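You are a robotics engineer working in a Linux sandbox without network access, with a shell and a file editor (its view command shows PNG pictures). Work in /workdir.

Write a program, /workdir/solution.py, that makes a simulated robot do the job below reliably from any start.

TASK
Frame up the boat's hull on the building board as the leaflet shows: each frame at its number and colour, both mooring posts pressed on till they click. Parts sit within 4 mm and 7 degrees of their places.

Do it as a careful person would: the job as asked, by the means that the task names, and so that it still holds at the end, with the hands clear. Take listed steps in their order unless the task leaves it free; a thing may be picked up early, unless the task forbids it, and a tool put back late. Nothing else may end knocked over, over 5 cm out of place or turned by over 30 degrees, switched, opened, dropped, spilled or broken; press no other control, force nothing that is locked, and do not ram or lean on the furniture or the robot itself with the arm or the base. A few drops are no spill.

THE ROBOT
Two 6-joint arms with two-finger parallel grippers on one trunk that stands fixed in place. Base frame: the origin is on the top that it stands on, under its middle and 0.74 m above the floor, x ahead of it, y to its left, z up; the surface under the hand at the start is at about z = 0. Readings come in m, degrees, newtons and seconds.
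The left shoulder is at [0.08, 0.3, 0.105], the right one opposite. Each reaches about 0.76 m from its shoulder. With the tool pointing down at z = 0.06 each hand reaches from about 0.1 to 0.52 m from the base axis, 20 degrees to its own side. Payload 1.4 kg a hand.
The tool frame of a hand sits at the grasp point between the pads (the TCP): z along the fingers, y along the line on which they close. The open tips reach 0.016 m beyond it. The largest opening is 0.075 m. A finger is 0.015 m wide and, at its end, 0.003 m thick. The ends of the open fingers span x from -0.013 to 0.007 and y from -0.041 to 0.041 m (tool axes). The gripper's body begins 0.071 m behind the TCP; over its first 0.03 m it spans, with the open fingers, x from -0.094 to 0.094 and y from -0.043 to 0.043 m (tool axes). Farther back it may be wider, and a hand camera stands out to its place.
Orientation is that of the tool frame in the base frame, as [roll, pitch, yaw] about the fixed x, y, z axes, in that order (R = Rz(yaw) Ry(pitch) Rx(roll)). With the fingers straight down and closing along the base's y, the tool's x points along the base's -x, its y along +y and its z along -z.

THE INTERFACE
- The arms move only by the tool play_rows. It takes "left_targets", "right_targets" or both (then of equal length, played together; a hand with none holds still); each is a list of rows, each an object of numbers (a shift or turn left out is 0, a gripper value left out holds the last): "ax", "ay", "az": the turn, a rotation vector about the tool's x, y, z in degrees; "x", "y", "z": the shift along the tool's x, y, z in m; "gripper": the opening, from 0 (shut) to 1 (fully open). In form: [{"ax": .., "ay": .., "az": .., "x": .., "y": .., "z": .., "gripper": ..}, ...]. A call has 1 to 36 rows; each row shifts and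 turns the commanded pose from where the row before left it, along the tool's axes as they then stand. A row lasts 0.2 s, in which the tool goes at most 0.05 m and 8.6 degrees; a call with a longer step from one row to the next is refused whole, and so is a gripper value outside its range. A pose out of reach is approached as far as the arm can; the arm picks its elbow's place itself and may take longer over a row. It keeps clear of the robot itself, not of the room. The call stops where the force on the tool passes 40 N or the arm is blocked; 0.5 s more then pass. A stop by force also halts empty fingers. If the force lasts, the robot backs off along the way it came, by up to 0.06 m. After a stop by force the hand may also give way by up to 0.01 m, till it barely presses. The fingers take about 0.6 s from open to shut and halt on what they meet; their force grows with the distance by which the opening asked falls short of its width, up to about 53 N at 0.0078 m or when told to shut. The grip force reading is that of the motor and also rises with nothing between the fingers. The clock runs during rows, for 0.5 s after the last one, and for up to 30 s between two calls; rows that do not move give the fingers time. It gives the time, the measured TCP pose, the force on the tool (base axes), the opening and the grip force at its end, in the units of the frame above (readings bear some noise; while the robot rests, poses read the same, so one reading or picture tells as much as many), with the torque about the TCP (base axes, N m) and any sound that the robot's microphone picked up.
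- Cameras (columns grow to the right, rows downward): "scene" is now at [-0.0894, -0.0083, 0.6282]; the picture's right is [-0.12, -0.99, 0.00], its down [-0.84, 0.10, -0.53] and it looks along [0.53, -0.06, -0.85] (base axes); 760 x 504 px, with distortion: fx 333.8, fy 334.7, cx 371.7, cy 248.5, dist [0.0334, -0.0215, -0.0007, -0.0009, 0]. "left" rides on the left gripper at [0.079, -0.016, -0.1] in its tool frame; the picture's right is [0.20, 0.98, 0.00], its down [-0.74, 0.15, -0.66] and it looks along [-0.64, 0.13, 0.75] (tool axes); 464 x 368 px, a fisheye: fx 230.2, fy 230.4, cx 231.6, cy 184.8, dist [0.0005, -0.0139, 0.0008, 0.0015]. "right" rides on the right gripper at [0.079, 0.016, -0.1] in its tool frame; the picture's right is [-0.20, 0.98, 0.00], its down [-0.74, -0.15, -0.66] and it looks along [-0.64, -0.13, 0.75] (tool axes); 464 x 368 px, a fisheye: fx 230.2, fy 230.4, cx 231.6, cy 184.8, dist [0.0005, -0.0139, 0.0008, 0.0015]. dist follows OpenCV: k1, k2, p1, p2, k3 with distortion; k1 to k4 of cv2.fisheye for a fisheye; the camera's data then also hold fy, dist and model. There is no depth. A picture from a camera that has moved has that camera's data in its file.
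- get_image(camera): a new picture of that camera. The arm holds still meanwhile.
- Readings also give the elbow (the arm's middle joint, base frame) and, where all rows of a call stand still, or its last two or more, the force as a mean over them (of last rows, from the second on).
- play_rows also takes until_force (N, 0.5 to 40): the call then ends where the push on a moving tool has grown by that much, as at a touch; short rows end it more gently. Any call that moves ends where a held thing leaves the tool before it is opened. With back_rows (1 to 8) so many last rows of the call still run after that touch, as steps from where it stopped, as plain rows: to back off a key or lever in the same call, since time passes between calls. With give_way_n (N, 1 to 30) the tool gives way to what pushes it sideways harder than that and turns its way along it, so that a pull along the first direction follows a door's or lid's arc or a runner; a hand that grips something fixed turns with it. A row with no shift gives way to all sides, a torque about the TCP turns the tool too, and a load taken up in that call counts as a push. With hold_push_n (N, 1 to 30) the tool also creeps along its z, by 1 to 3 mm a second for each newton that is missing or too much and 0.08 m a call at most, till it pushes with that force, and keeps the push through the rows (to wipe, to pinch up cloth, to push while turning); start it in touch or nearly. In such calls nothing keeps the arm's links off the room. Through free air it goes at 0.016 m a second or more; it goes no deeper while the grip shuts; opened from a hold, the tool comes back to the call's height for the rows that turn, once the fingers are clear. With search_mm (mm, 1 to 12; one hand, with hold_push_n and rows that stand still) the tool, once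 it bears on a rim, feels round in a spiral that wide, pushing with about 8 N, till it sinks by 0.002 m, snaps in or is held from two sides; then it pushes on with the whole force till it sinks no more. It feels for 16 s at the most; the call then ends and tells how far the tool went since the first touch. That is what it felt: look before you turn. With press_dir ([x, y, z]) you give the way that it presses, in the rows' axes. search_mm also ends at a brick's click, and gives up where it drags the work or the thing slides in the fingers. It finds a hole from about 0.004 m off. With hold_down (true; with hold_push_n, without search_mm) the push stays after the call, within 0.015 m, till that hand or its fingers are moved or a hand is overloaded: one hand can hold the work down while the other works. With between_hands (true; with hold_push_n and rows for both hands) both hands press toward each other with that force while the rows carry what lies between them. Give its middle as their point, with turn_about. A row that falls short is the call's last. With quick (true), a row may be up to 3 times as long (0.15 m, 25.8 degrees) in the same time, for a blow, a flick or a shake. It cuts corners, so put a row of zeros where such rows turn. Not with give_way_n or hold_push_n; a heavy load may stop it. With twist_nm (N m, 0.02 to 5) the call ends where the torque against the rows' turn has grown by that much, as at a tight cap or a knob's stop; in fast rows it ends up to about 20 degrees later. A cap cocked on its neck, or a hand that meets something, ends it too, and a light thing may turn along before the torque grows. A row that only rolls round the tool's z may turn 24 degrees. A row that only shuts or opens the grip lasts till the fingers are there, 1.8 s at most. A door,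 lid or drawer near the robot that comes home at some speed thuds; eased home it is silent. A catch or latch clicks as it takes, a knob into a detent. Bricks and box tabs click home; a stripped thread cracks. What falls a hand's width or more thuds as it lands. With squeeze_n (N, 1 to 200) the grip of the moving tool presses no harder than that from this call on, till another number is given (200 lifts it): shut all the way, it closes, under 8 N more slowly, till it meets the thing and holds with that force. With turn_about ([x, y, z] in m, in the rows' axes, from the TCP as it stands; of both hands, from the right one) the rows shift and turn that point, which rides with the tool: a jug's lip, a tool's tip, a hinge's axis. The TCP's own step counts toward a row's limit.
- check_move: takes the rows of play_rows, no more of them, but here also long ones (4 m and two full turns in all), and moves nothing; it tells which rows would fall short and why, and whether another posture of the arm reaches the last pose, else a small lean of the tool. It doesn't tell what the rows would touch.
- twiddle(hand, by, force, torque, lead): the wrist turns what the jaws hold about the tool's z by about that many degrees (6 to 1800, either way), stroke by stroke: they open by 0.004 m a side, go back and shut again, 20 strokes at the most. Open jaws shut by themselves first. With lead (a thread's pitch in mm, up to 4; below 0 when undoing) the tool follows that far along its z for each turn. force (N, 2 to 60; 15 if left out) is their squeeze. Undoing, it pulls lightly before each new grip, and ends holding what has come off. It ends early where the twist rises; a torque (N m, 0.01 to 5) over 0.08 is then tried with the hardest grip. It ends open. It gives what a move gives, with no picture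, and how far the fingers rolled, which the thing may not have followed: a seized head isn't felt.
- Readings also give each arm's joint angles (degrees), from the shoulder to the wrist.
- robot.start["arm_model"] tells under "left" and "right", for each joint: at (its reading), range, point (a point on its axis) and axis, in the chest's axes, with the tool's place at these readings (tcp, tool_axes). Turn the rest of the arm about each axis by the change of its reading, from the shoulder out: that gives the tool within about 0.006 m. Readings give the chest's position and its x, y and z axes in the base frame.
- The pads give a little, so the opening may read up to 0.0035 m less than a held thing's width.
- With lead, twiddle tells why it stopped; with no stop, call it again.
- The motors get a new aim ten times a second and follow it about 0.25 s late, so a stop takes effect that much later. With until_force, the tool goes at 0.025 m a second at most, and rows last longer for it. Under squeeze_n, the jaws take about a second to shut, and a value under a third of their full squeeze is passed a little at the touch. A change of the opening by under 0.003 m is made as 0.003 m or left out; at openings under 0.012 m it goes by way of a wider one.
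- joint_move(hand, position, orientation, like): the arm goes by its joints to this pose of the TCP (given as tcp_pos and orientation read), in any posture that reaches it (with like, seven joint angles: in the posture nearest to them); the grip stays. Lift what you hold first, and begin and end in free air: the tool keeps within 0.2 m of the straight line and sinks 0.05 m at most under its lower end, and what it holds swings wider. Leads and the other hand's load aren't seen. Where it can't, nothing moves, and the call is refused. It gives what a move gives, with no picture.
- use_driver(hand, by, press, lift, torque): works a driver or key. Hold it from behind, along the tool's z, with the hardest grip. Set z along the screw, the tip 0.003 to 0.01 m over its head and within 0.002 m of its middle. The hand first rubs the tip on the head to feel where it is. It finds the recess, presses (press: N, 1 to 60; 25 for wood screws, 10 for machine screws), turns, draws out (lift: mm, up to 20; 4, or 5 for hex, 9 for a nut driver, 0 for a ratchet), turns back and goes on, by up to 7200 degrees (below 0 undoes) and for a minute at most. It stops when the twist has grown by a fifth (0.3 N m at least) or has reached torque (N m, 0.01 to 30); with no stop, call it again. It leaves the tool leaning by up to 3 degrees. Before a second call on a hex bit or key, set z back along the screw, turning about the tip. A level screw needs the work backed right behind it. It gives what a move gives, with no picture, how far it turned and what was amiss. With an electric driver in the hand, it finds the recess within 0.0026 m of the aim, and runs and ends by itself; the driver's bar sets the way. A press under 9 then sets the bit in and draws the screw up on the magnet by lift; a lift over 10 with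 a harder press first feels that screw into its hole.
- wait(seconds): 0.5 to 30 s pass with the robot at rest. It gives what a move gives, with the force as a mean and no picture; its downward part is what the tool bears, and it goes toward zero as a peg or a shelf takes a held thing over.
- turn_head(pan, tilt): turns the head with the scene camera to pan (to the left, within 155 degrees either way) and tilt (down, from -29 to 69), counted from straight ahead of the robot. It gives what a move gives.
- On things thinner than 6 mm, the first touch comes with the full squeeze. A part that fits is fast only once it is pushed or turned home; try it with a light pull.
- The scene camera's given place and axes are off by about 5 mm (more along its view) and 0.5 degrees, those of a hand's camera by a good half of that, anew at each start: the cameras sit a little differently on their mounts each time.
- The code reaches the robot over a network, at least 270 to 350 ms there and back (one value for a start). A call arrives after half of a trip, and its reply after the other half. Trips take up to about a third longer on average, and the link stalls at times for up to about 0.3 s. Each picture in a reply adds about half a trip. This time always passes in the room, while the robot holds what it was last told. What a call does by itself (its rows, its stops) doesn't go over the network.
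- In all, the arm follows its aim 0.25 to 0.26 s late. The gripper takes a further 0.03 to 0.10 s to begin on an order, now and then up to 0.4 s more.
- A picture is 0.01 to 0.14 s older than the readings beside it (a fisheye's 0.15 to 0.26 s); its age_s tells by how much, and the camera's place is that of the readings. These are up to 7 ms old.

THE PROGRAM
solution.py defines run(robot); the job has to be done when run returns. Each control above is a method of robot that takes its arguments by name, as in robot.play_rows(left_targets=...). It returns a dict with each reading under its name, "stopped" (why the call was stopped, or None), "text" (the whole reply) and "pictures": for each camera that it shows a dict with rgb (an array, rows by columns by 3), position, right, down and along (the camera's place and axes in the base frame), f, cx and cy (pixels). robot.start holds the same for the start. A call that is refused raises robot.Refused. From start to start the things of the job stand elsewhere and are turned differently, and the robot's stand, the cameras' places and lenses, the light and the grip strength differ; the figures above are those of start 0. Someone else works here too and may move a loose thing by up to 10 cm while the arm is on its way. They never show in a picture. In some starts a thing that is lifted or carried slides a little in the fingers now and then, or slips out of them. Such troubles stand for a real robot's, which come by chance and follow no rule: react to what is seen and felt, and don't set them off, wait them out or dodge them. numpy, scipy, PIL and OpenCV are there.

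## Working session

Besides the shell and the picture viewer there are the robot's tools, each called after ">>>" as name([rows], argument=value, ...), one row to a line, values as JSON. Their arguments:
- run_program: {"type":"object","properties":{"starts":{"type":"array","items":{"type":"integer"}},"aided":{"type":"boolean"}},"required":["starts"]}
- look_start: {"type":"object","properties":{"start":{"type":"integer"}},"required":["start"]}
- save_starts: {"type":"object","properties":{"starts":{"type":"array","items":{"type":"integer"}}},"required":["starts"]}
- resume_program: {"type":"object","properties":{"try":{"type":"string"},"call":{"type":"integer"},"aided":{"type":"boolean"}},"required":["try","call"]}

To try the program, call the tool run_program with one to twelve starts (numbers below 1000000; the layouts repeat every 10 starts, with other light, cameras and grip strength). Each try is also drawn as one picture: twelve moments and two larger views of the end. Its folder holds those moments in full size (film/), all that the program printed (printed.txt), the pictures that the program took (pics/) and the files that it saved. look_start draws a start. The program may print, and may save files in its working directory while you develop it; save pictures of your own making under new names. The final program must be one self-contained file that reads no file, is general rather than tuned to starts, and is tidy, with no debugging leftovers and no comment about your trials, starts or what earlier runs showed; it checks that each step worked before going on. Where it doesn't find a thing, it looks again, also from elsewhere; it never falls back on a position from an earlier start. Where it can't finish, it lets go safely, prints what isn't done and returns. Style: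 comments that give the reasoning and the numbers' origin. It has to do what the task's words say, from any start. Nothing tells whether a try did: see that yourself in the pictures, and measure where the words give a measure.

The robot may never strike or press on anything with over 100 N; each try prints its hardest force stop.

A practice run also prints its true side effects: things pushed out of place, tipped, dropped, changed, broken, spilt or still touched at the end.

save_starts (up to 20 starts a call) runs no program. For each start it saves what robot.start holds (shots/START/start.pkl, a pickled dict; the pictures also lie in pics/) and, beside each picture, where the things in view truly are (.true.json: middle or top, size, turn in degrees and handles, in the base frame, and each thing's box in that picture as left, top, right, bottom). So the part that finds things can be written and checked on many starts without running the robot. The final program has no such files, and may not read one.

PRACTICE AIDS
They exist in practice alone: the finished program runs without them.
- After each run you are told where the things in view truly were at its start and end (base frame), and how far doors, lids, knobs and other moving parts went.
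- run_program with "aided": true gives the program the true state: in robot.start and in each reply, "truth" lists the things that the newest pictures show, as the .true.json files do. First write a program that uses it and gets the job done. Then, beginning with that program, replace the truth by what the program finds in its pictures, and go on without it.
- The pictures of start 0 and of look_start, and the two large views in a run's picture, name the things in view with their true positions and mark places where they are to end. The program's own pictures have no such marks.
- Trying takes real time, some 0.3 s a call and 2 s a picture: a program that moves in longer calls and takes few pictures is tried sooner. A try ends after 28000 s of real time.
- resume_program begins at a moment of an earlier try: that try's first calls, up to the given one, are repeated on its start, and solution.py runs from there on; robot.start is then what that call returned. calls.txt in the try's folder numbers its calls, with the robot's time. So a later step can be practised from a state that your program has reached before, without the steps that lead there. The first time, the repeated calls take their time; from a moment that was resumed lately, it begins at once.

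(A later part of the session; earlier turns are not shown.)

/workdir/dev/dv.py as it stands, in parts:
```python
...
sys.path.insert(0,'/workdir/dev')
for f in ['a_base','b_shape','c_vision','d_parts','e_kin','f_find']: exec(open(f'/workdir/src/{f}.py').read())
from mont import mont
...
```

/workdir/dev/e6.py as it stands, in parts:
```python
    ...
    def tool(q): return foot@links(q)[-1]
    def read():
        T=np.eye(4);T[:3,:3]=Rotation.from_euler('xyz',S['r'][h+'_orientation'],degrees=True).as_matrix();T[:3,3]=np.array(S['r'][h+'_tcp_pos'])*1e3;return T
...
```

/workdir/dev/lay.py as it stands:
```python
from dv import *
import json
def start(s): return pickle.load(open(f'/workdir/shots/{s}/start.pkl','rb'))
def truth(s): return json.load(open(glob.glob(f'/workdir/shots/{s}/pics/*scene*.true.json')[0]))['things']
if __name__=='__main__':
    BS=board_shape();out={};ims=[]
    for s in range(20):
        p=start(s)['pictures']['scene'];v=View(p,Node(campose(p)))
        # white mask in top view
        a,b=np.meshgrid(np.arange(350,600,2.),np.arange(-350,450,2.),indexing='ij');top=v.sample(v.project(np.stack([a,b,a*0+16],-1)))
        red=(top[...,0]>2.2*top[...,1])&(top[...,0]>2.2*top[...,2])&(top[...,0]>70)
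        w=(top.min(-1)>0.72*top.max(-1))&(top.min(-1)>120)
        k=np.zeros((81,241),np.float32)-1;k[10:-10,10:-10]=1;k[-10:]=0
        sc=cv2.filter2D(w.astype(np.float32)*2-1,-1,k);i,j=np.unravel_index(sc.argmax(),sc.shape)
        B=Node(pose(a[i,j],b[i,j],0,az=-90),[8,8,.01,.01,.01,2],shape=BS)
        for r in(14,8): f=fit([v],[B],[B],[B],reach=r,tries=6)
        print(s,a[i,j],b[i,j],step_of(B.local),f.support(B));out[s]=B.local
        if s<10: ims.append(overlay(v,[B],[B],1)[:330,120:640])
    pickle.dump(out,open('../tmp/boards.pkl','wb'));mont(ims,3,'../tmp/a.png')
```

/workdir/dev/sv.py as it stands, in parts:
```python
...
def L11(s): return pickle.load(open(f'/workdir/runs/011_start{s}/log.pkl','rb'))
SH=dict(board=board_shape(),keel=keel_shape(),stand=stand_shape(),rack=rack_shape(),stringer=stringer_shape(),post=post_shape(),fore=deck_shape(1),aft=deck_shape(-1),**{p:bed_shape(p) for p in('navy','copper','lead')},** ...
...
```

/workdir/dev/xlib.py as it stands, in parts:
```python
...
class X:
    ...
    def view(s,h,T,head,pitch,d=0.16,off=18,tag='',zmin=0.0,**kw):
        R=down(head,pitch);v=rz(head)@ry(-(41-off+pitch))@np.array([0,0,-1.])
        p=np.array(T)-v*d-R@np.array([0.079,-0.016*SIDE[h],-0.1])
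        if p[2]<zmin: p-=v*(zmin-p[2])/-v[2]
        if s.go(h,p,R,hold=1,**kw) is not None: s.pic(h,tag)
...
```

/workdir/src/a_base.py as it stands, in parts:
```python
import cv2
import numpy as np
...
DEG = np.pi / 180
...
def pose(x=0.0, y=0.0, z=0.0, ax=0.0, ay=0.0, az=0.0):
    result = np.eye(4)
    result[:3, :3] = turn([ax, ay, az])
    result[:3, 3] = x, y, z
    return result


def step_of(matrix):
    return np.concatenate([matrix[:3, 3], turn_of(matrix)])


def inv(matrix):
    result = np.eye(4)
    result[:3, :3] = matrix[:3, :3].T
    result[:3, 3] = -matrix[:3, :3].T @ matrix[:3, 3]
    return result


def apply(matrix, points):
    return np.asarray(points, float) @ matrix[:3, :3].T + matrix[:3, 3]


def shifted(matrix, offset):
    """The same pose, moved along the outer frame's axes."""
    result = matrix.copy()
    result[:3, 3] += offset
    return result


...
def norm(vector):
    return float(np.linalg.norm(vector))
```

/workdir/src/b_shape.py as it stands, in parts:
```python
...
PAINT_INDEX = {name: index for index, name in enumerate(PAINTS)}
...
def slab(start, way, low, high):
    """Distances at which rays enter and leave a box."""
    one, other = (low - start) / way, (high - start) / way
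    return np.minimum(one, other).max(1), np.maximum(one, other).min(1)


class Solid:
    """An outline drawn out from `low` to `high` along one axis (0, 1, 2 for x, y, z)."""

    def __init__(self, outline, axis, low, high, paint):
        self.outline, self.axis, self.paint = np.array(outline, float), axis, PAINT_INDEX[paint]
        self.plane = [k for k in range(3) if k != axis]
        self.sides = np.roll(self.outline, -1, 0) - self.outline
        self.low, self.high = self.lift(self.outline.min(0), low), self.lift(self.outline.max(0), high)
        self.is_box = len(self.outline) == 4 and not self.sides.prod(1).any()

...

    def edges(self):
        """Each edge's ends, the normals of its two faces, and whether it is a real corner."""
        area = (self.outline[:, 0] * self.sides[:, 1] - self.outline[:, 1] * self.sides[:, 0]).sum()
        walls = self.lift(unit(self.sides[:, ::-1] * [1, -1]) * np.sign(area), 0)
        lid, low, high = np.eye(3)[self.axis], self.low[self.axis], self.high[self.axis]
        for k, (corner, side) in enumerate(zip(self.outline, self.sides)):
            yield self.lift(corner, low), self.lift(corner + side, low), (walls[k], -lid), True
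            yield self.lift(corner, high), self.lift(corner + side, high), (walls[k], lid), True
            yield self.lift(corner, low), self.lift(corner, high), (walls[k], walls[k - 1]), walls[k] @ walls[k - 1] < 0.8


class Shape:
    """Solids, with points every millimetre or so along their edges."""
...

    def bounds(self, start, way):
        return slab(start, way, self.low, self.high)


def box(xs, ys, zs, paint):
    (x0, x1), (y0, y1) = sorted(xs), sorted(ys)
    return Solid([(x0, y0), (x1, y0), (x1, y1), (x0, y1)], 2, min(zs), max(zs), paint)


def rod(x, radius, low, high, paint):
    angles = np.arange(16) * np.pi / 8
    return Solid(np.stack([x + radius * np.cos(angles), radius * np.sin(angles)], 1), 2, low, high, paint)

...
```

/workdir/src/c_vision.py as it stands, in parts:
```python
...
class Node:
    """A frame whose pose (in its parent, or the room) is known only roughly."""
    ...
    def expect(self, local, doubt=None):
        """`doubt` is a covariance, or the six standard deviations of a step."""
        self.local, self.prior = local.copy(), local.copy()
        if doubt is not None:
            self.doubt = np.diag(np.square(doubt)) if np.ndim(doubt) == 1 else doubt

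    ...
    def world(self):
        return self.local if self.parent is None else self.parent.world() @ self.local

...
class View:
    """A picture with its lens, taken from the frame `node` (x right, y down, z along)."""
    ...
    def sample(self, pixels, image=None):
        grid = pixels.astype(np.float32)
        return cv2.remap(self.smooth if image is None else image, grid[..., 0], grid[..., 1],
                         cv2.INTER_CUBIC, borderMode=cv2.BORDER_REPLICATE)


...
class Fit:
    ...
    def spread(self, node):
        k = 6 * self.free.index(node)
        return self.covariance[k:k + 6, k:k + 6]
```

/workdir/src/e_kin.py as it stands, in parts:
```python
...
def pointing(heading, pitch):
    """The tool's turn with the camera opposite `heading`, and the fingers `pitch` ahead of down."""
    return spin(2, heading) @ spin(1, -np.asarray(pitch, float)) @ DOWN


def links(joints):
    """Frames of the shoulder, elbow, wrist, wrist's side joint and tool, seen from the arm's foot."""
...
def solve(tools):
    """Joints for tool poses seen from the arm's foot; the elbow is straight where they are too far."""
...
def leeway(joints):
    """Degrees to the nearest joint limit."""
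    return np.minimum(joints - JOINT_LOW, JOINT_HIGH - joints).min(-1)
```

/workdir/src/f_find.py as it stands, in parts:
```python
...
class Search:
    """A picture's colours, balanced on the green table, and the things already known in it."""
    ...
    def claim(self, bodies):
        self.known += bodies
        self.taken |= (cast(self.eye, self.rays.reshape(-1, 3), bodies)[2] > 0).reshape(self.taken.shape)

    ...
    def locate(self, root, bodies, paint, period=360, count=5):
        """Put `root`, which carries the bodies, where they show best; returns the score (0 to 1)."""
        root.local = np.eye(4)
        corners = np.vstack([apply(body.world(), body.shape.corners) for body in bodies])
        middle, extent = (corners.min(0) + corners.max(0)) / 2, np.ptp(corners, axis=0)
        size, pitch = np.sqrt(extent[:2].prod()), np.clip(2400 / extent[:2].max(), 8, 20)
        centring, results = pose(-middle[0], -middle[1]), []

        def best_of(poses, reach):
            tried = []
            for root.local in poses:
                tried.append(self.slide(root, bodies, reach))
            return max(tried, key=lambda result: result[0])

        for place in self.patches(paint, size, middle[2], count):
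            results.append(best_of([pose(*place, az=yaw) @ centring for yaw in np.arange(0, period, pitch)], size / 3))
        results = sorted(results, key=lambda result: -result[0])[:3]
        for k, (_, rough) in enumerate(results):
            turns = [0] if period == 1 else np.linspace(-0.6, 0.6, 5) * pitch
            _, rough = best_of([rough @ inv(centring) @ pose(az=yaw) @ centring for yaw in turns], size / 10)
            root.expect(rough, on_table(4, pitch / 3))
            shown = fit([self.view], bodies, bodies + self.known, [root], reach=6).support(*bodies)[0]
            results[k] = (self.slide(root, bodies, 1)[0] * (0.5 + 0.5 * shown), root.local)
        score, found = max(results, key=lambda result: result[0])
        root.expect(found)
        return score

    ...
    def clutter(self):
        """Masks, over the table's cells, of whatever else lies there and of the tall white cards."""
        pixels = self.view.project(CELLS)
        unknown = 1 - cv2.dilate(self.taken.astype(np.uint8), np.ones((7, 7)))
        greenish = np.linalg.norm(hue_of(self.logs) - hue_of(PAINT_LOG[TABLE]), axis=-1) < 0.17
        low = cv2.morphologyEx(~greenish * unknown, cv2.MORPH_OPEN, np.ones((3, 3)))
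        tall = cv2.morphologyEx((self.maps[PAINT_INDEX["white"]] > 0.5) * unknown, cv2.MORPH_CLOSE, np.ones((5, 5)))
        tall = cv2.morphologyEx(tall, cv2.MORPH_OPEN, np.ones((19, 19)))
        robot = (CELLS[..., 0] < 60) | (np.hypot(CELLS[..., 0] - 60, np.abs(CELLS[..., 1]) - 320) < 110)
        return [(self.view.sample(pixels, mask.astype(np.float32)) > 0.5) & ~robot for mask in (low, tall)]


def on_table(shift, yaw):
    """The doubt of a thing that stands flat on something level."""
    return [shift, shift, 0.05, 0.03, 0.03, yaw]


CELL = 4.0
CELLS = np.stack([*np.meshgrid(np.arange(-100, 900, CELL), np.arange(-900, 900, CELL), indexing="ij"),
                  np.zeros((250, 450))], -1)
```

View /workdir/tmp/a.png

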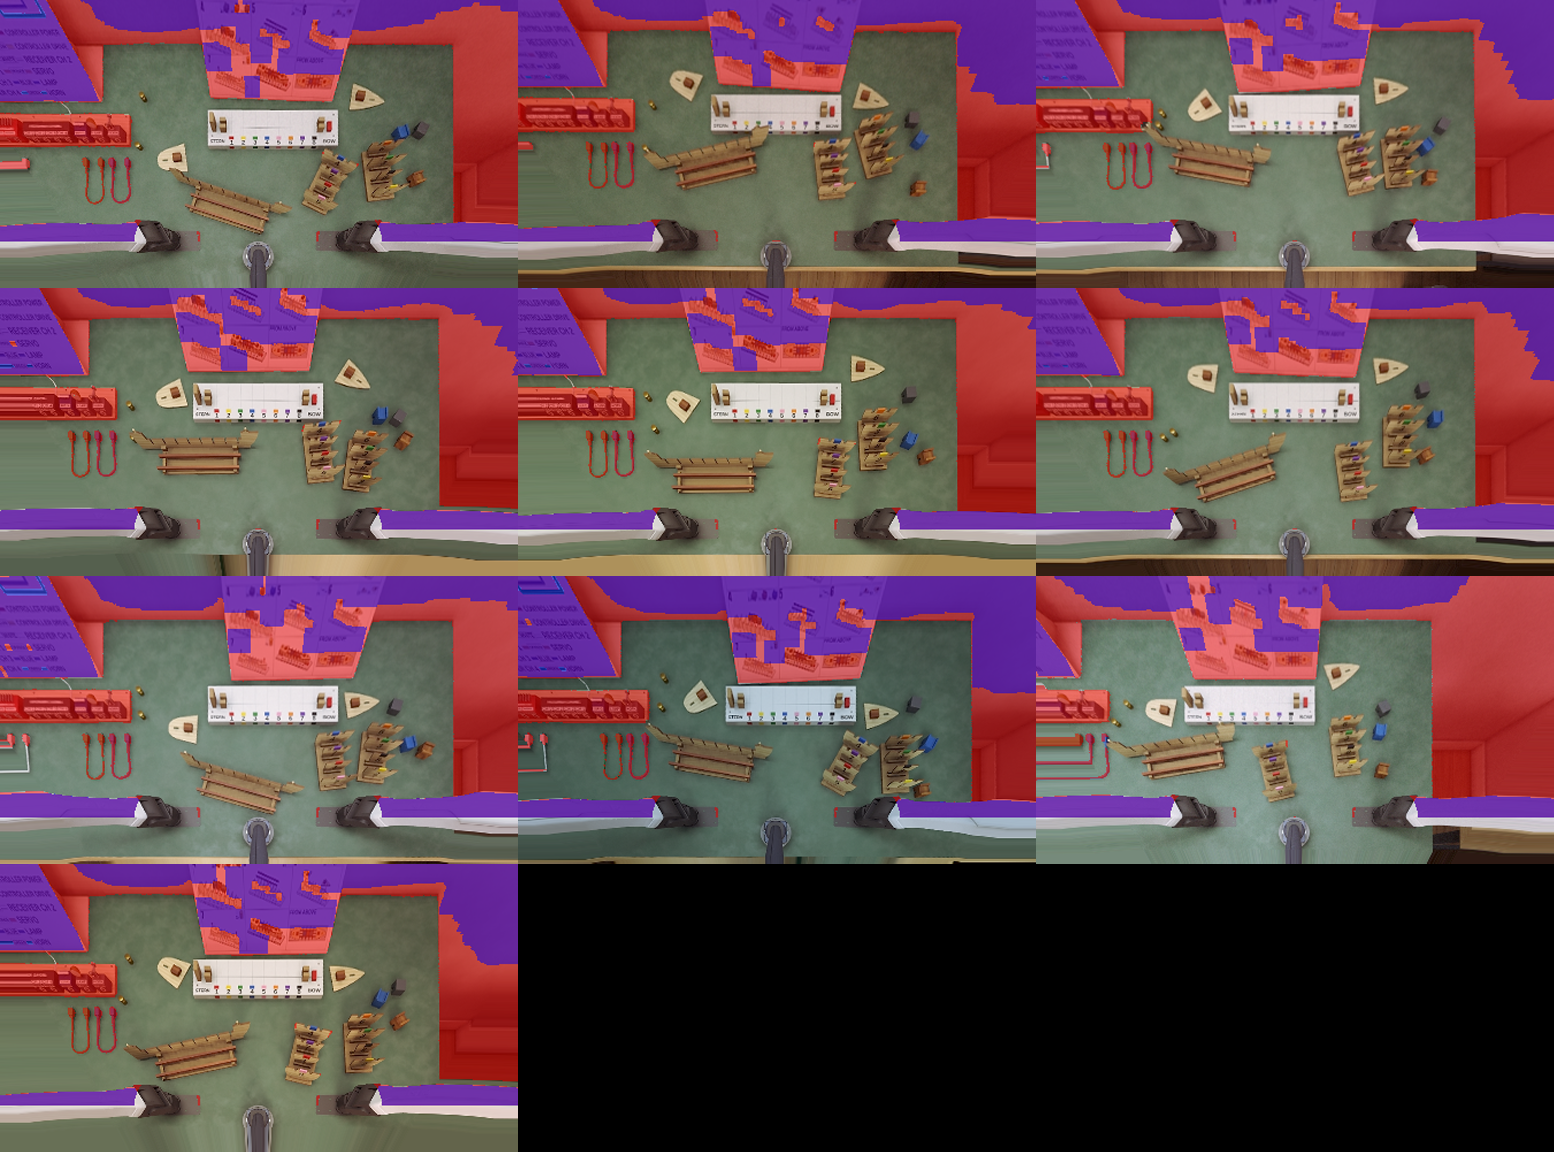

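```bash
cd /workdir && python3 - <<'E'
s=open('src/f_find.py').read()
a=s.index("        tall = cv2.morphologyEx((self.maps");b=s.index("        return [(self.view.sample(pixels, mask")
s=s[:a]+'''        white = cv2.blur(self.maps[PAINT_INDEX["white"]] * unknown, (25, 25)) > 0.45
        tall = cv2.morphologyEx(low, cv2.MORPH_OPEN, np.ones((15, 15))) * cv2.dilate(white * low, np.ones((21, 21)))
        robot = (CELLS[..., 0] < 110) | (np.hypot(CELLS[..., 0] - 60, np.abs(CELLS[..., 1]) - 320) < 110)
'''+s[b:]
s=s.replace('''        results = sorted(results, key=lambda result: -result[0])[:3]
''','''        results = sorted(results, key=lambda result: -result[0])[:3]
        if period == 360:  # only details tell the two ends of a long thing apart
            results.append((0, results[0][1] @ inv(centring) @ pose(az=180) @ centring))
''')
open('src/f_find.py','w').write(s)
s=open('src/b_shape.py').read()
s=s.replace('''    def edges(self):
''','''    def distance(self, points):
        flat, level = points[:, self.plane], points[:, self.axis]
        beyond = np.maximum(self.low[self.axis] - level, level - self.high[self.axis])
        offset = flat[:, None] - self.outline
        share = ((offset * self.sides).sum(-1) / (self.sides ** 2).sum(-1)).clip(0, 1)
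        aside = np.linalg.norm(offset - share[..., None] * self.sides, axis=-1).min(1)
        level_with = (offset[..., 1] >= 0) != (offset[..., 1] >= self.sides[:, 1])
        ahead = (offset[..., 1] * self.sides[:, 0] - offset[..., 0] * self.sides[:, 1]) * self.sides[:, 1] > 0
        aside[(level_with & ahead).sum(1) % 2 == 1] *= -1
        return np.hypot(aside.clip(0), beyond.clip(0)) + np.maximum(aside, beyond).clip(None, 0)

    def edges(self):
''')
s=s.replace('''class Solid:
''','''def box_distance(points, low, high):
    return np.linalg.norm(np.maximum(low - points, points - high).clip(0), axis=-1)


class Solid:
''')
s=s.replace('''    def bounds(self, start, way):
        return slab(start, way, self.low, self.high)
''','''    def bounds(self, start, way):
        return slab(start, way, self.low, self.high)

    def distance(self, points, limits):
        """Distance of each point from the shape, where that is under its limit."""
        result = limits.copy()
        near = np.nonzero(box_distance(points, self.low, self.high) <= limits.clip(0))[0]
        for solid in self.solids if len(near) else []:
            some = near[box_distance(points[near], solid.low, solid.high) <= result[near].clip(0)]
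            result[some] = np.minimum(result[some], solid.distance(points[some]))
        return result
''')
open('src/b_shape.py','w').write(s)
E
cat > src/g_arm.py <<'E'
# ---------------------------------------------------------------- the arms
# A finger's thickness and far edge at five levels of the tool's z, measured in the
# hand cameras' pictures.  Its near face lies at x = 7.
FINGER = np.array([(16, 2.5, -4.2), (0, 4.3, -20.8), (-16, 7.3, -33.8), (-34, 14.2, -49), (-50, 19.9, -60)])
FULL_OPENING = 75.0
PARKED = np.array([115, 0, 75, 95, 0, 0.0])       # folded, beside and behind the work
OUT_OF_SIGHT = np.array([135, 28, 42, 97, 0, 0.0])  # hides none of the table from the scene camera


def finger_shell(sign):
    """The two faces of a finger that a hand camera sees; their edges tell where the camera sits."""
    front = [(0, 16)] + [(sign * thick, z) for z, thick, _ in FINGER] + [(0, -50)]
    inner = [(6.8, 16)] + [(far, z) for z, _, far in FINGER] + [(6.8, -50)]
    return Shape([Solid(front, 0, 6.8, 7, "hand"), Solid(inner, 1, -0.1, 0.1, "hand")])


def finger_bulk(sign):
    """A little more than all that a finger and its slide can hide."""
    solids = [box((-94, 9), (-sign * 40, sign * 26), (-90, -47), "hand")]
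    levels = np.linspace(16, -50, 9)
    thick, far = (np.interp(-levels, -FINGER[:, 0], FINGER[:, k]) for k in (1, 2))
    for k in range(8):
        outline = [(7.3, levels[k] + 0.3), (far[k] - 0.5, levels[k] + 0.3), (far[k + 1] - 0.5, levels[k + 1]), (7.3, levels[k + 1])]
        solids.append(Solid(outline, 1, *sorted((-sign * 0.3, sign * thick[k + 1])), "hand"))
    return Shape(solids)


def hand_balls(sign, opening):
    """Balls (x, y, z, radius) in the tool's frame that stand for the hand in checks for room."""
    balls = []
    for z in (14.7, 10, 5, 0, -8, -16, -25, -34, -43):
        thick, far = (np.interp(-z, -FINGER[:, 0], FINGER[:, k]) for k in (1, 2))
        radius, splay = thick / 2, (16 - z) * 0.04
        balls += [(x, side * (opening / 2 + radius + splay), z, radius) for side in (1, -1)
                  for x in np.linspace(far + radius, 7 - radius, 2 if z > 3 else 3)]
    balls += [(x, y, -72, 16) for x in (-80, -55, -30, -6) for y in (-29, 0, 29)]
    balls += [(-44, 0, z, 34) for z in (-105, -140, -175)]
    return np.array(balls + [(20, -5 * sign, -114, 15), (50, -10 * sign, -108, 16), (85, -17 * sign, -107, 23)])


def camera_pose(picture):
    axes = Rotation.from_matrix(np.array([picture["right"], picture["down"], picture["along"]]).T)
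    return pose(*np.array(picture["position"]) * 1000, *axes.as_rotvec(degrees=True))


class Arm:
    """An arm's readings and command, and what the pictures have taught about its errors.

    The readings are off by a few degrees in the joints.  Those offsets, and the foot's place
    relative to the board, are learnt by a Kalman filter; `fix` is what is left over at one place."""

    def __init__(self, robot, side):
        self.robot, self.side, self.sign = robot, side, 1 if side == "left" else -1
        self.foot = pose(60, 300 * self.sign)
        self.error, self.error_doubt = np.zeros(9), np.diag(np.square([1.5, 1, 1, 2.5, 1.5, 3.5, 6, 6, 1.5]))
        self.fix, self.fresh, self.held = np.eye(4), True, None
        self.tool = Node(np.eye(4))
        self.palm = Node(np.eye(4), parent=self.tool)
        self.shells = [Node(np.eye(4), None, self.tool, finger_shell(sign)) for sign in (1, -1)]
        self.fingers = [Node(np.eye(4), None, self.tool, finger_bulk(sign)) for sign in (1, -1)]
        self.note(robot.start)
        self.aim = self.joints
        self.mount = inv(self.foot @ links(self.joints)[-1]) @ camera_pose(robot.start["pictures"][side])
        self.camera = Node(self.mount, [2, 2, 3.4, 0.3, 0.3, 0.3], self.tool)

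    def note(self, reply):
        self.reply = reply
        turned = Rotation.from_euler("xyz", reply[self.side + "_orientation"], degrees=True)
        reading = pose(*np.array(reply[self.side + "_tcp_pos"]) * 1000, *turned.as_rotvec(degrees=True))
        self.joints = solve(inv(self.foot) @ reading)
        self.tool.local = self.true_pose(self.joints) @ self.fix
        self.opening = reply[self.side + "_width"] * 1000
        for shell, finger, sign in zip(self.shells, self.fingers, (1, -1)):
            # The fingers splay by 2.5 degrees, so that their tips meet first.
            shell.local = finger.local = pose(0, sign * (self.opening / 2 - 0.2), 16, sign * 2.5) @ pose(z=-16)

    def true_pose(self, joints, error=None):
        error = self.error if error is None else error
        return shifted(self.foot, error[6:]) @ links(joints + error[:6])[-1]

    def joints_for(self, tools):
        return solve(inv(shifted(self.foot, self.error[6:])) @ tools @ inv(self.fix)) - self.error[:6]

    def picture(self):
        """A view from the hand camera, with the tool expected where the readings put it."""
        picture = self.robot.get_image(camera=self.side)["pictures"][self.side]
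        self.joints = solve(inv(self.foot) @ camera_pose(picture) @ inv(self.mount))
        slopes = self.slopes()
        # Play in the gears: about 0.25 degrees in the wrist, less in the large joints.
        play = np.diag(np.square([0.12, 0.12, 0.12, 0.3, 0.3, 0.3, 0.6, 0.6, 0.6]))
        doubt = slopes @ (play + self.error_doubt * self.fresh) @ slopes.T
        self.tool.expect(self.true_pose(self.joints) @ self.fix, doubt)
        return View(picture, self.camera)

    def slopes(self):
        back = inv(self.true_pose(self.joints))
        return np.stack([step_of(back @ self.true_pose(self.joints, self.error + nudge)) * 100
                         for nudge in np.eye(9) * 0.01], 1)

    def learn(self, result):
        """Take over the tool pose that a fit found."""
        if self.fresh:
            gain = self.error_doubt @ self.slopes().T @ np.linalg.inv(self.tool.doubt)
            self.error = self.error + gain @ step_of(inv(self.tool.prior) @ self.tool.local)
            self.error_doubt = self.error_doubt - gain @ (self.tool.doubt - result.spread(self.tool)) @ gain.T
            self.error_doubt += np.diag(np.square([0.05] * 6 + [0.3] * 3))  # they change with posture
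        self.fix, self.fresh = inv(self.true_pose(self.joints)) @ self.tool.local, False

    def balls(self, joints, opening, load=None):
        """Centres (in the room) and radii of the hand's and the links' balls, for a stack of joints."""
        frames = [shifted(self.foot, self.error[6:]) @ frame for frame in links(joints + self.error[:6])]
        hand = hand_balls(self.sign, opening)
        if load is not None:
            hand = np.vstack([hand, np.insert(load, 3, 2, 1)])
        centres = [np.einsum("nij,kj->nki", frames[4][:, :3, :3], hand[:, :3]) + frames[4][:, None, :3, 3]]
        for one, other, count in ((3, 2, 2), (2, 1, 5), (1, 0, 5)):
            share = np.arange(count)[:, None] / count
            centres.append(frames[one][:, None, :3, 3] * (1 - share) + frames[other][:, None, :3, 3] * share)
        return np.concatenate(centres, 1), np.concatenate([hand[:, 3], np.full(12, 40.0)])

    def play(self, path, pace=40.0, rest=0, opening=None, **options):
        """Take the command through these joints in rows of at most `pace` mm; False if it was stopped."""
        corners = np.array([self.aim, *path])
        fine = np.vstack([np.linspace(one, other, 8, endpoint=False) for one, other in zip(corners, corners[1:])]
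                         + [corners[-1:]])
        effort = [max(norm(step[:3]) / pace, norm(step[3:]) / min(pace / 2, 7.5)) for step in self.steps(fine)]
        effort = np.cumsum([0] + effort) + np.arange(len(fine)) * 1e-9
        marks = np.linspace(0, effort[-1], int(np.ceil(effort[-1])) + 1)
        aims = np.stack([np.interp(marks, effort, joint) for joint in fine.T], 1)
        rows = [dict(zip(("x", "y", "z", "ax", "ay", "az"), map(float, step * [1e-3, 1e-3, 1e-3, 1, 1, 1])))
                for step in self.steps(aims)] + [{} for _ in range(rest)]
        if opening is not None:
            rows = rows or [{}]
            rows[0]["gripper"] = float(np.clip(opening / FULL_OPENING, 0, 1))
        self.aim = corners[-1]
        for first in range(0, len(rows), 36):
            self.note(self.robot.play_rows(**{self.side + "_targets": rows[first:first + 36]}, **options))
            if self.reply["stopped"] or "out of reach" in self.reply["text"]:
                self.aim = self.joints  # the robot then counts on from where it is
                return False
        return True

    @staticmethod
    def steps(joints):
        tools = links(joints)[-1]
        return [step_of(inv(one) @ other) for one, other in zip(tools, tools[1:])]

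    def line(self, goal):
        """Joints along the straight line from where the tool is commanded to be to a true pose."""
        start = self.true_pose(self.aim) @ self.fix
        step = step_of(inv(start) @ goal)
        shares = np.linspace(0, 1, 2 + int(norm(step[:3]) / 15))[1:]
        return list(self.joints_for(np.array([start @ pose(*step * share) for share in shares])))


class Room:
    """All that the arms must keep clear of."""

    def __init__(self):
        self.bodies, self.gaps = [], None

    def set_clutter(self, masks):
        self.gaps = [cv2.distanceTransform((~mask).astype(np.uint8), cv2.DIST_L2, 5) * CELL - CELL / 2 for mask in masks]

    def distance(self, points, limits, without=()):
        """How far the points are from everything, as far as their limits."""
        x, y, z = points.T
        result = np.minimum(limits, np.hypot(x, y) - 45)  # the camera's mast
        if self.gaps:
            def gap(kind, ahead):
                cells = np.rint((np.stack([ahead, y]) - CELLS[0, 0, :2, None]) / CELL).astype(int)
                return self.gaps[kind][cells[0].clip(0, len(CELLS) - 1), cells[1].clip(0, CELLS.shape[1] - 1)]

            # The low things on the table are at most 50 mm high; the cards lean back by about 30 degrees.
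            result = np.minimum(result, np.hypot(gap(0, x), (z - 50).clip(0)))
            result = np.minimum(result, np.hypot(gap(1, x - 0.5 * z), (z - 260).clip(0)))
        for body in self.bodies:
            if body not in without:
                result = body.shape.distance(apply(inv(body.world()), points), result)
        return result

    def clearance(self, arm, joints, opening, load=None, without=(), floor=0.0, enough=30.0):
        """The least gap between the arm and anything else, for each of a stack of joints."""
        centres, radii = arm.balls(joints, opening, load)
        limits = np.minimum(radii + enough, centres[..., 2] - floor)
        limits[:, -12:] = radii[-12:] + enough
        for y in (300, -300):  # the other arm's foot, and the hand against its own
            column = np.linalg.norm(centres - np.clip(centres, [60, y, 0], [60, y, 130 if y * arm.sign > 0 else 400]), axis=-1)
            count = len(radii) - (5 if y * arm.sign > 0 else 0)
            limits[:, :count] = np.minimum(limits, column - 70)[:, :count]
        upper_arm = np.linalg.norm(centres[:, :-12, None] - centres[:, None, -5:], axis=-1).min(-1) - 50
        limits[:, :-12] = np.minimum(limits[:, :-12], upper_arm)
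        gaps = self.distance(centres.reshape(-1, 3), limits.ravel(), without).reshape(limits.shape)
        return (gaps - radii).min(1)
E
cat > src/h_plan.py <<'E'
# ---------------------------------------------------------------- parts and grips

PITCHES = np.arange(-15.0, 61.0, 5.0)


class Grips:
    """The ways to hold a kind of part: tool poses in the part's frame, each with a price.

    The pads are to meet it at height `level`, and no finger may reach below `floor`."""

    def __init__(self, places, headings, level, floor, widths):
        rows = []
        for (x, y, price), (heading, width), pitch in itertools.product(places, zip(headings, itertools.cycle(widths)), PITCHES):
            rise = 5.6 * abs(np.sin(pitch * DEG))  # half the tip's width
            ahead = (level - floor - rise) * np.tan(pitch * DEG) * 0.6
            tip = pose(x, y, floor + rise, az=heading) @ pose(ahead) @ pointing(0, pitch)
            rows.append((tip @ pose(-1.4, 0, -16), width, price + (max(pitch - 25, -pitch, 0) / 15) ** 2))
        self.poses, self.widths, self.prices = map(np.array, zip(*rows))


class Seat:
    """A place for a part: its poses there (as alike ways round), in the frame of what bears it."""

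    def __init__(self, bearer, local, period, depth, rise):
        self.bearer, self.depth, self.rise = bearer, depth, rise
        self.locals = [local @ pose(az=yaw) for yaw in range(0, 360, max(period, 30))]

    def poses(self):
        return np.array([local if self.bearer is None else self.bearer.world() @ local for local in self.locals])


class Part(Node):
    def __init__(self, name, shape, grips, paint, period):
        super().__init__(np.eye(4), on_table(1, 1), None, shape)
        self.name, self.grips, self.paint, self.period = name, grips, paint, period
        self.home, self.rise = None, 10.0


MARGIN = 5.0  # mm between each open finger and the part
LOOK_HEIGHT = 40.0


def ease(room, arm, part, places, rise, chosen=None):
    """For each of the part's poses and each grip, how much room the hand has (mm; 8 is plenty).

    Near a joint's limit one degree counts as a millimetre."""
    tools = places[:, None] @ part.grips.poses
    heights = np.array([0, 12, max(rise, LOOK_HEIGHT)])
    joints = np.stack([arm.joints_for(pose(z=height) @ tools) for height in heights])
    result = np.minimum(leeway(joints).min(0) - 2, 8.0)
    if chosen is not None:
        result[:, ~chosen] = -9
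    for width in set(part.grips.widths):
        some = (result > 0) & (part.grips.widths == width)
        if some.any():
            stack = joints[:, some].reshape(-1, 6)
            gaps = room.clearance(arm, stack, width + 2 * MARGIN, without=[part], floor=-2, enough=8)
            # The fingers are placed better than the bulky rest of the hand is known.
            result[some] = np.minimum(result[some], gaps.reshape(len(heights), -1).min(0) + 1)
    return result
E
sed -i 's/^import cv2$/import itertools\n\nimport cv2/' src/a_base.py
sed -i "s/'f_find'\]/'f_find','g_arm','h_plan']/" dev/dv.py
cat > dev/p3.py <<'E'
from sv import *
from lay import start
import time
TR=pickle.load(open('../tmp/true11.pkl','rb'))
class R: pass
G=dict(keel=Grips([(x,0,(x/60)**2) for x in range(-120,121,40)],[0,180],28,16,[6]),
 frame=Grips([(0,y,(y/10)**2) for y in(-12,0,12)],[90,270],48,38,[4]),
 bed=Grips([(x,0,(x/5)**2) for x in(-5,0,5)],[0,180],17,10,[36]),
 stringer=Grips([(x+d,0,(x/80)**2) for x in(-120,-80,80,120) for d in(-6,0,6)],[0,180],5,-2,[8]),
 fore=Grips([(-45,0,0)],[0,90,180,270],11,5.5,[26,27.6]),aft=Grips([(45,0,0)],[0,90,180,270],11,5.5,[26,27.6]),
 post=Grips([(0,0,0)],range(0,360,30),13,5,[17]))
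for s in map(int,sys.argv[1:]):
    T,c=TR[s];r=R();r.start=start(s);arms=[Arm(r,h) for h in('left','right')];room=Room();t0=time.time()
    N={}
    for k,P in T.items():
        sh='rack' if k.startswith('rack') else 'stringer' if k in('s0','s1') else 'post' if k in('p0','p1') else k
        g='frame' if k[1:].isdigit() and k[0]=='f' else 'bed' if k in('navy','copper','lead') else sh
        N[k]=Part(k,SH[sh],G.get(g),'wood',1 if g=='post' else 180 if g in('frame','bed','stringer') else 360);N[k].local=P
    room.bodies=list(N.values());S=Search(View(L11(s)[3]['pic'],Node(c)));S.claim(room.bodies);room.set_clutter(S.clutter())
    K=T['board']@pose(z=16);out=[]
    jobs=[('keel',pose(),45,20)]+[(f'f{k}',pose(STATIONS[k],0,6),45,65) for k in range(8)]+[(p,pose(x,0,30),45,10) for p,x in(('navy',-40),('copper',0),('lead',40))]+[('s0',pose(0,24,56),20,20),('s1',pose(0,-24,56),20,20),('aft',pose(-168,0,66),25,10),('fore',pose(168,0,66),25,10),('p0',pose(-168,0,70),20,10),('p1',pose(168,0,70),20,10)]
    for k,L,rise,r0 in jobs:
        if k not in N: continue
        p=N[k];seat=Seat(None,K@L,p.period,0,rise);best=[];half=[]
        for a in arms:
            e1=ease(room,a,p,p.local[None],r0)[0];e2=ease(room,a,p,seat.poses(),rise).max(0);e=np.minimum(e1,e2);i=(e-p.grips.prices*(e>0)*0.3).argmax();best.append((e[i],a.side[0],i));half+=[e1.max(),e2.max()]
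        e,h,i=max(best);pit=PITCHES[i%len(PITCHES)]
        out.append(f'{k}:{h}{e:.0f}/{pit:.0f}' if e>1.5 else f'{k}:[{e:.0f}|'+','.join('%d'%max(x,-1) for x in half)+']');p.local=K@L
    print(s,f'{time.time()-t0:.0f}s',' '.join(out))
E
cd dev && python3 p3.py 0 1 2 3 4 5 6 7 8 9
```

```text
0 3s keel:r8/15 f0:l4/50 f1:[0|-1,8,0,8] f2:r8/25 f3:r8/20 f4:l8/35 f5:r8/20 f6:r8/15 f7:r4/55 navy:r4/20 copper:[-12|-1,2,-1,3] lead:[-1|-1,1,4,3] s0:l8/30 s1:r8/25 aft:l7/30 fore:r7/30 p0:l6/30 p1:[0|8,6,-1,6]
1 3s keel:r8/40 f0:r4/55 f1:r8/50 f2:r3/40 f3:r8/30 f4:r8/25 f5:r8/25 f6:r8/20 f7:r4/50 navy:[-0|-1,2,8,0] copper:[-12|-1,2,-1,2] lead:r3/30 s0:r6/40 s1:l8/30 aft:l7/30 fore:r7/30 p0:l6/30 p1:l4/50
2 2s keel:r8/40 f0:l4/50 f1:r3/45 f2:r7/40 f3:l8/40 f4:l8/30 f5:r8/25 f6:r8/20 f7:r4/50 navy:[-3|-1,2,8,-1] copper:[-0|-1,2,3,2] lead:[-0|-1,-1,8,2] s0:r6/40 s1:r8/30 aft:l7/30 fore:r7/30 p0:l7/40
3 3s keel:r8/35 f0:l4/50 f1:l4/60 f2:[-0|-1,8,8,8] f3:r8/30 f4:r8/25 f5:r8/25 f6:r8/20 f7:l3/60 navy:[-3|-1,2,8,-1] copper:r3/35 lead:r3/30 s0:r6/40 s1:l8/30 aft:l7/30 fore:r7/45 p0:l6/30 p1:l4/50
4 3s keel:r8/35 f0:r4/55 f1:[0|0,8,8,8] f2:r6/40 f3:r8/30 f4:l8/30 f5:r8/25 f6:r8/20 f7:l3/60 navy:[-3|-1,2,8,-1] copper:[-12|-1,2,-1,2] lead:r3/30 s0:r6/40 s1:r8/30 aft:l7/30 fore:r7/30 p0:l6/30 p1:l4/50
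5 3s keel:r8/35 f0:l4/50 f1:[-2|-1,8,8,8] f2:r7/45 f3:r8/30 f4:r8/30 f5:r7/25 f6:r8/20 f7:r2/15 navy:[-3|-1,2,8,-1] copper:[-3|-1,2,8,2] lead:r3/30 s0:r6/40 s1:r8/30 aft:l7/30 fore:r7/30 p0:l6/30 p1:l4/50
6 3s keel:r8/15 f0:l4/50 f1:[-2|-1,8,4,8] f2:r4/40 f3:r8/20 f4:l8/45 f5:r8/20 f6:r8/20 f7:r2/40 navy:[-7|-1,3,-1,3] copper:[-3|-1,2,0,3] lead:r4/20 s0:r7/35 s1:r8/25 aft:r7/45 fore:r7/30 p0:l6/30 p1:[-0|8,6,-1,6]
7 3s keel:r8/30 f0:l4/50 f1:[-1|-1,8,0,8] f2:[-4|-1,8,-1,8] f3:r8/20 f4:l8/35 f5:r8/35 f6:r8/15 f7:r3/55 navy:[-2|-1,3,0,3] copper:[-11|-1,2,-1,3] lead:r4/20 s0:r8/30 s1:r8/25 aft:l7/30 fore:r7/30 p0:l6/30 p1:[1|8,6,-1,6]
8 3s keel:l8/5 f0:l3/5 f1:l8/25 f2:l8/30 f3:r8/60 f4:r8/50 f5:r8/40 f6:r8/30 f7:l4/50 navy:[-4|-1,3,8,-1] copper:[-3|7,3,8,-1] lead:[-0|-1,3,8,0] s0:r5/45 s1:l8/25 aft:l7/15 fore:r7/30 p0:[-0|0,6,-1,-1] p1:l4/30
9 3s keel:r8/35 f0:l4/50 f1:l8/60 f2:r2/40 f3:r8/30 f4:l8/30 f5:r8/25 f6:r8/20 f7:l4/55 navy:[-3|-1,2,8,-1] copper:[-8|-1,2,4,2] lead:r3/30 s0:r6/40 s1:r8/30 aft:l7/30 fore:r7/30 p0:l6/30 p1:l4/50
```

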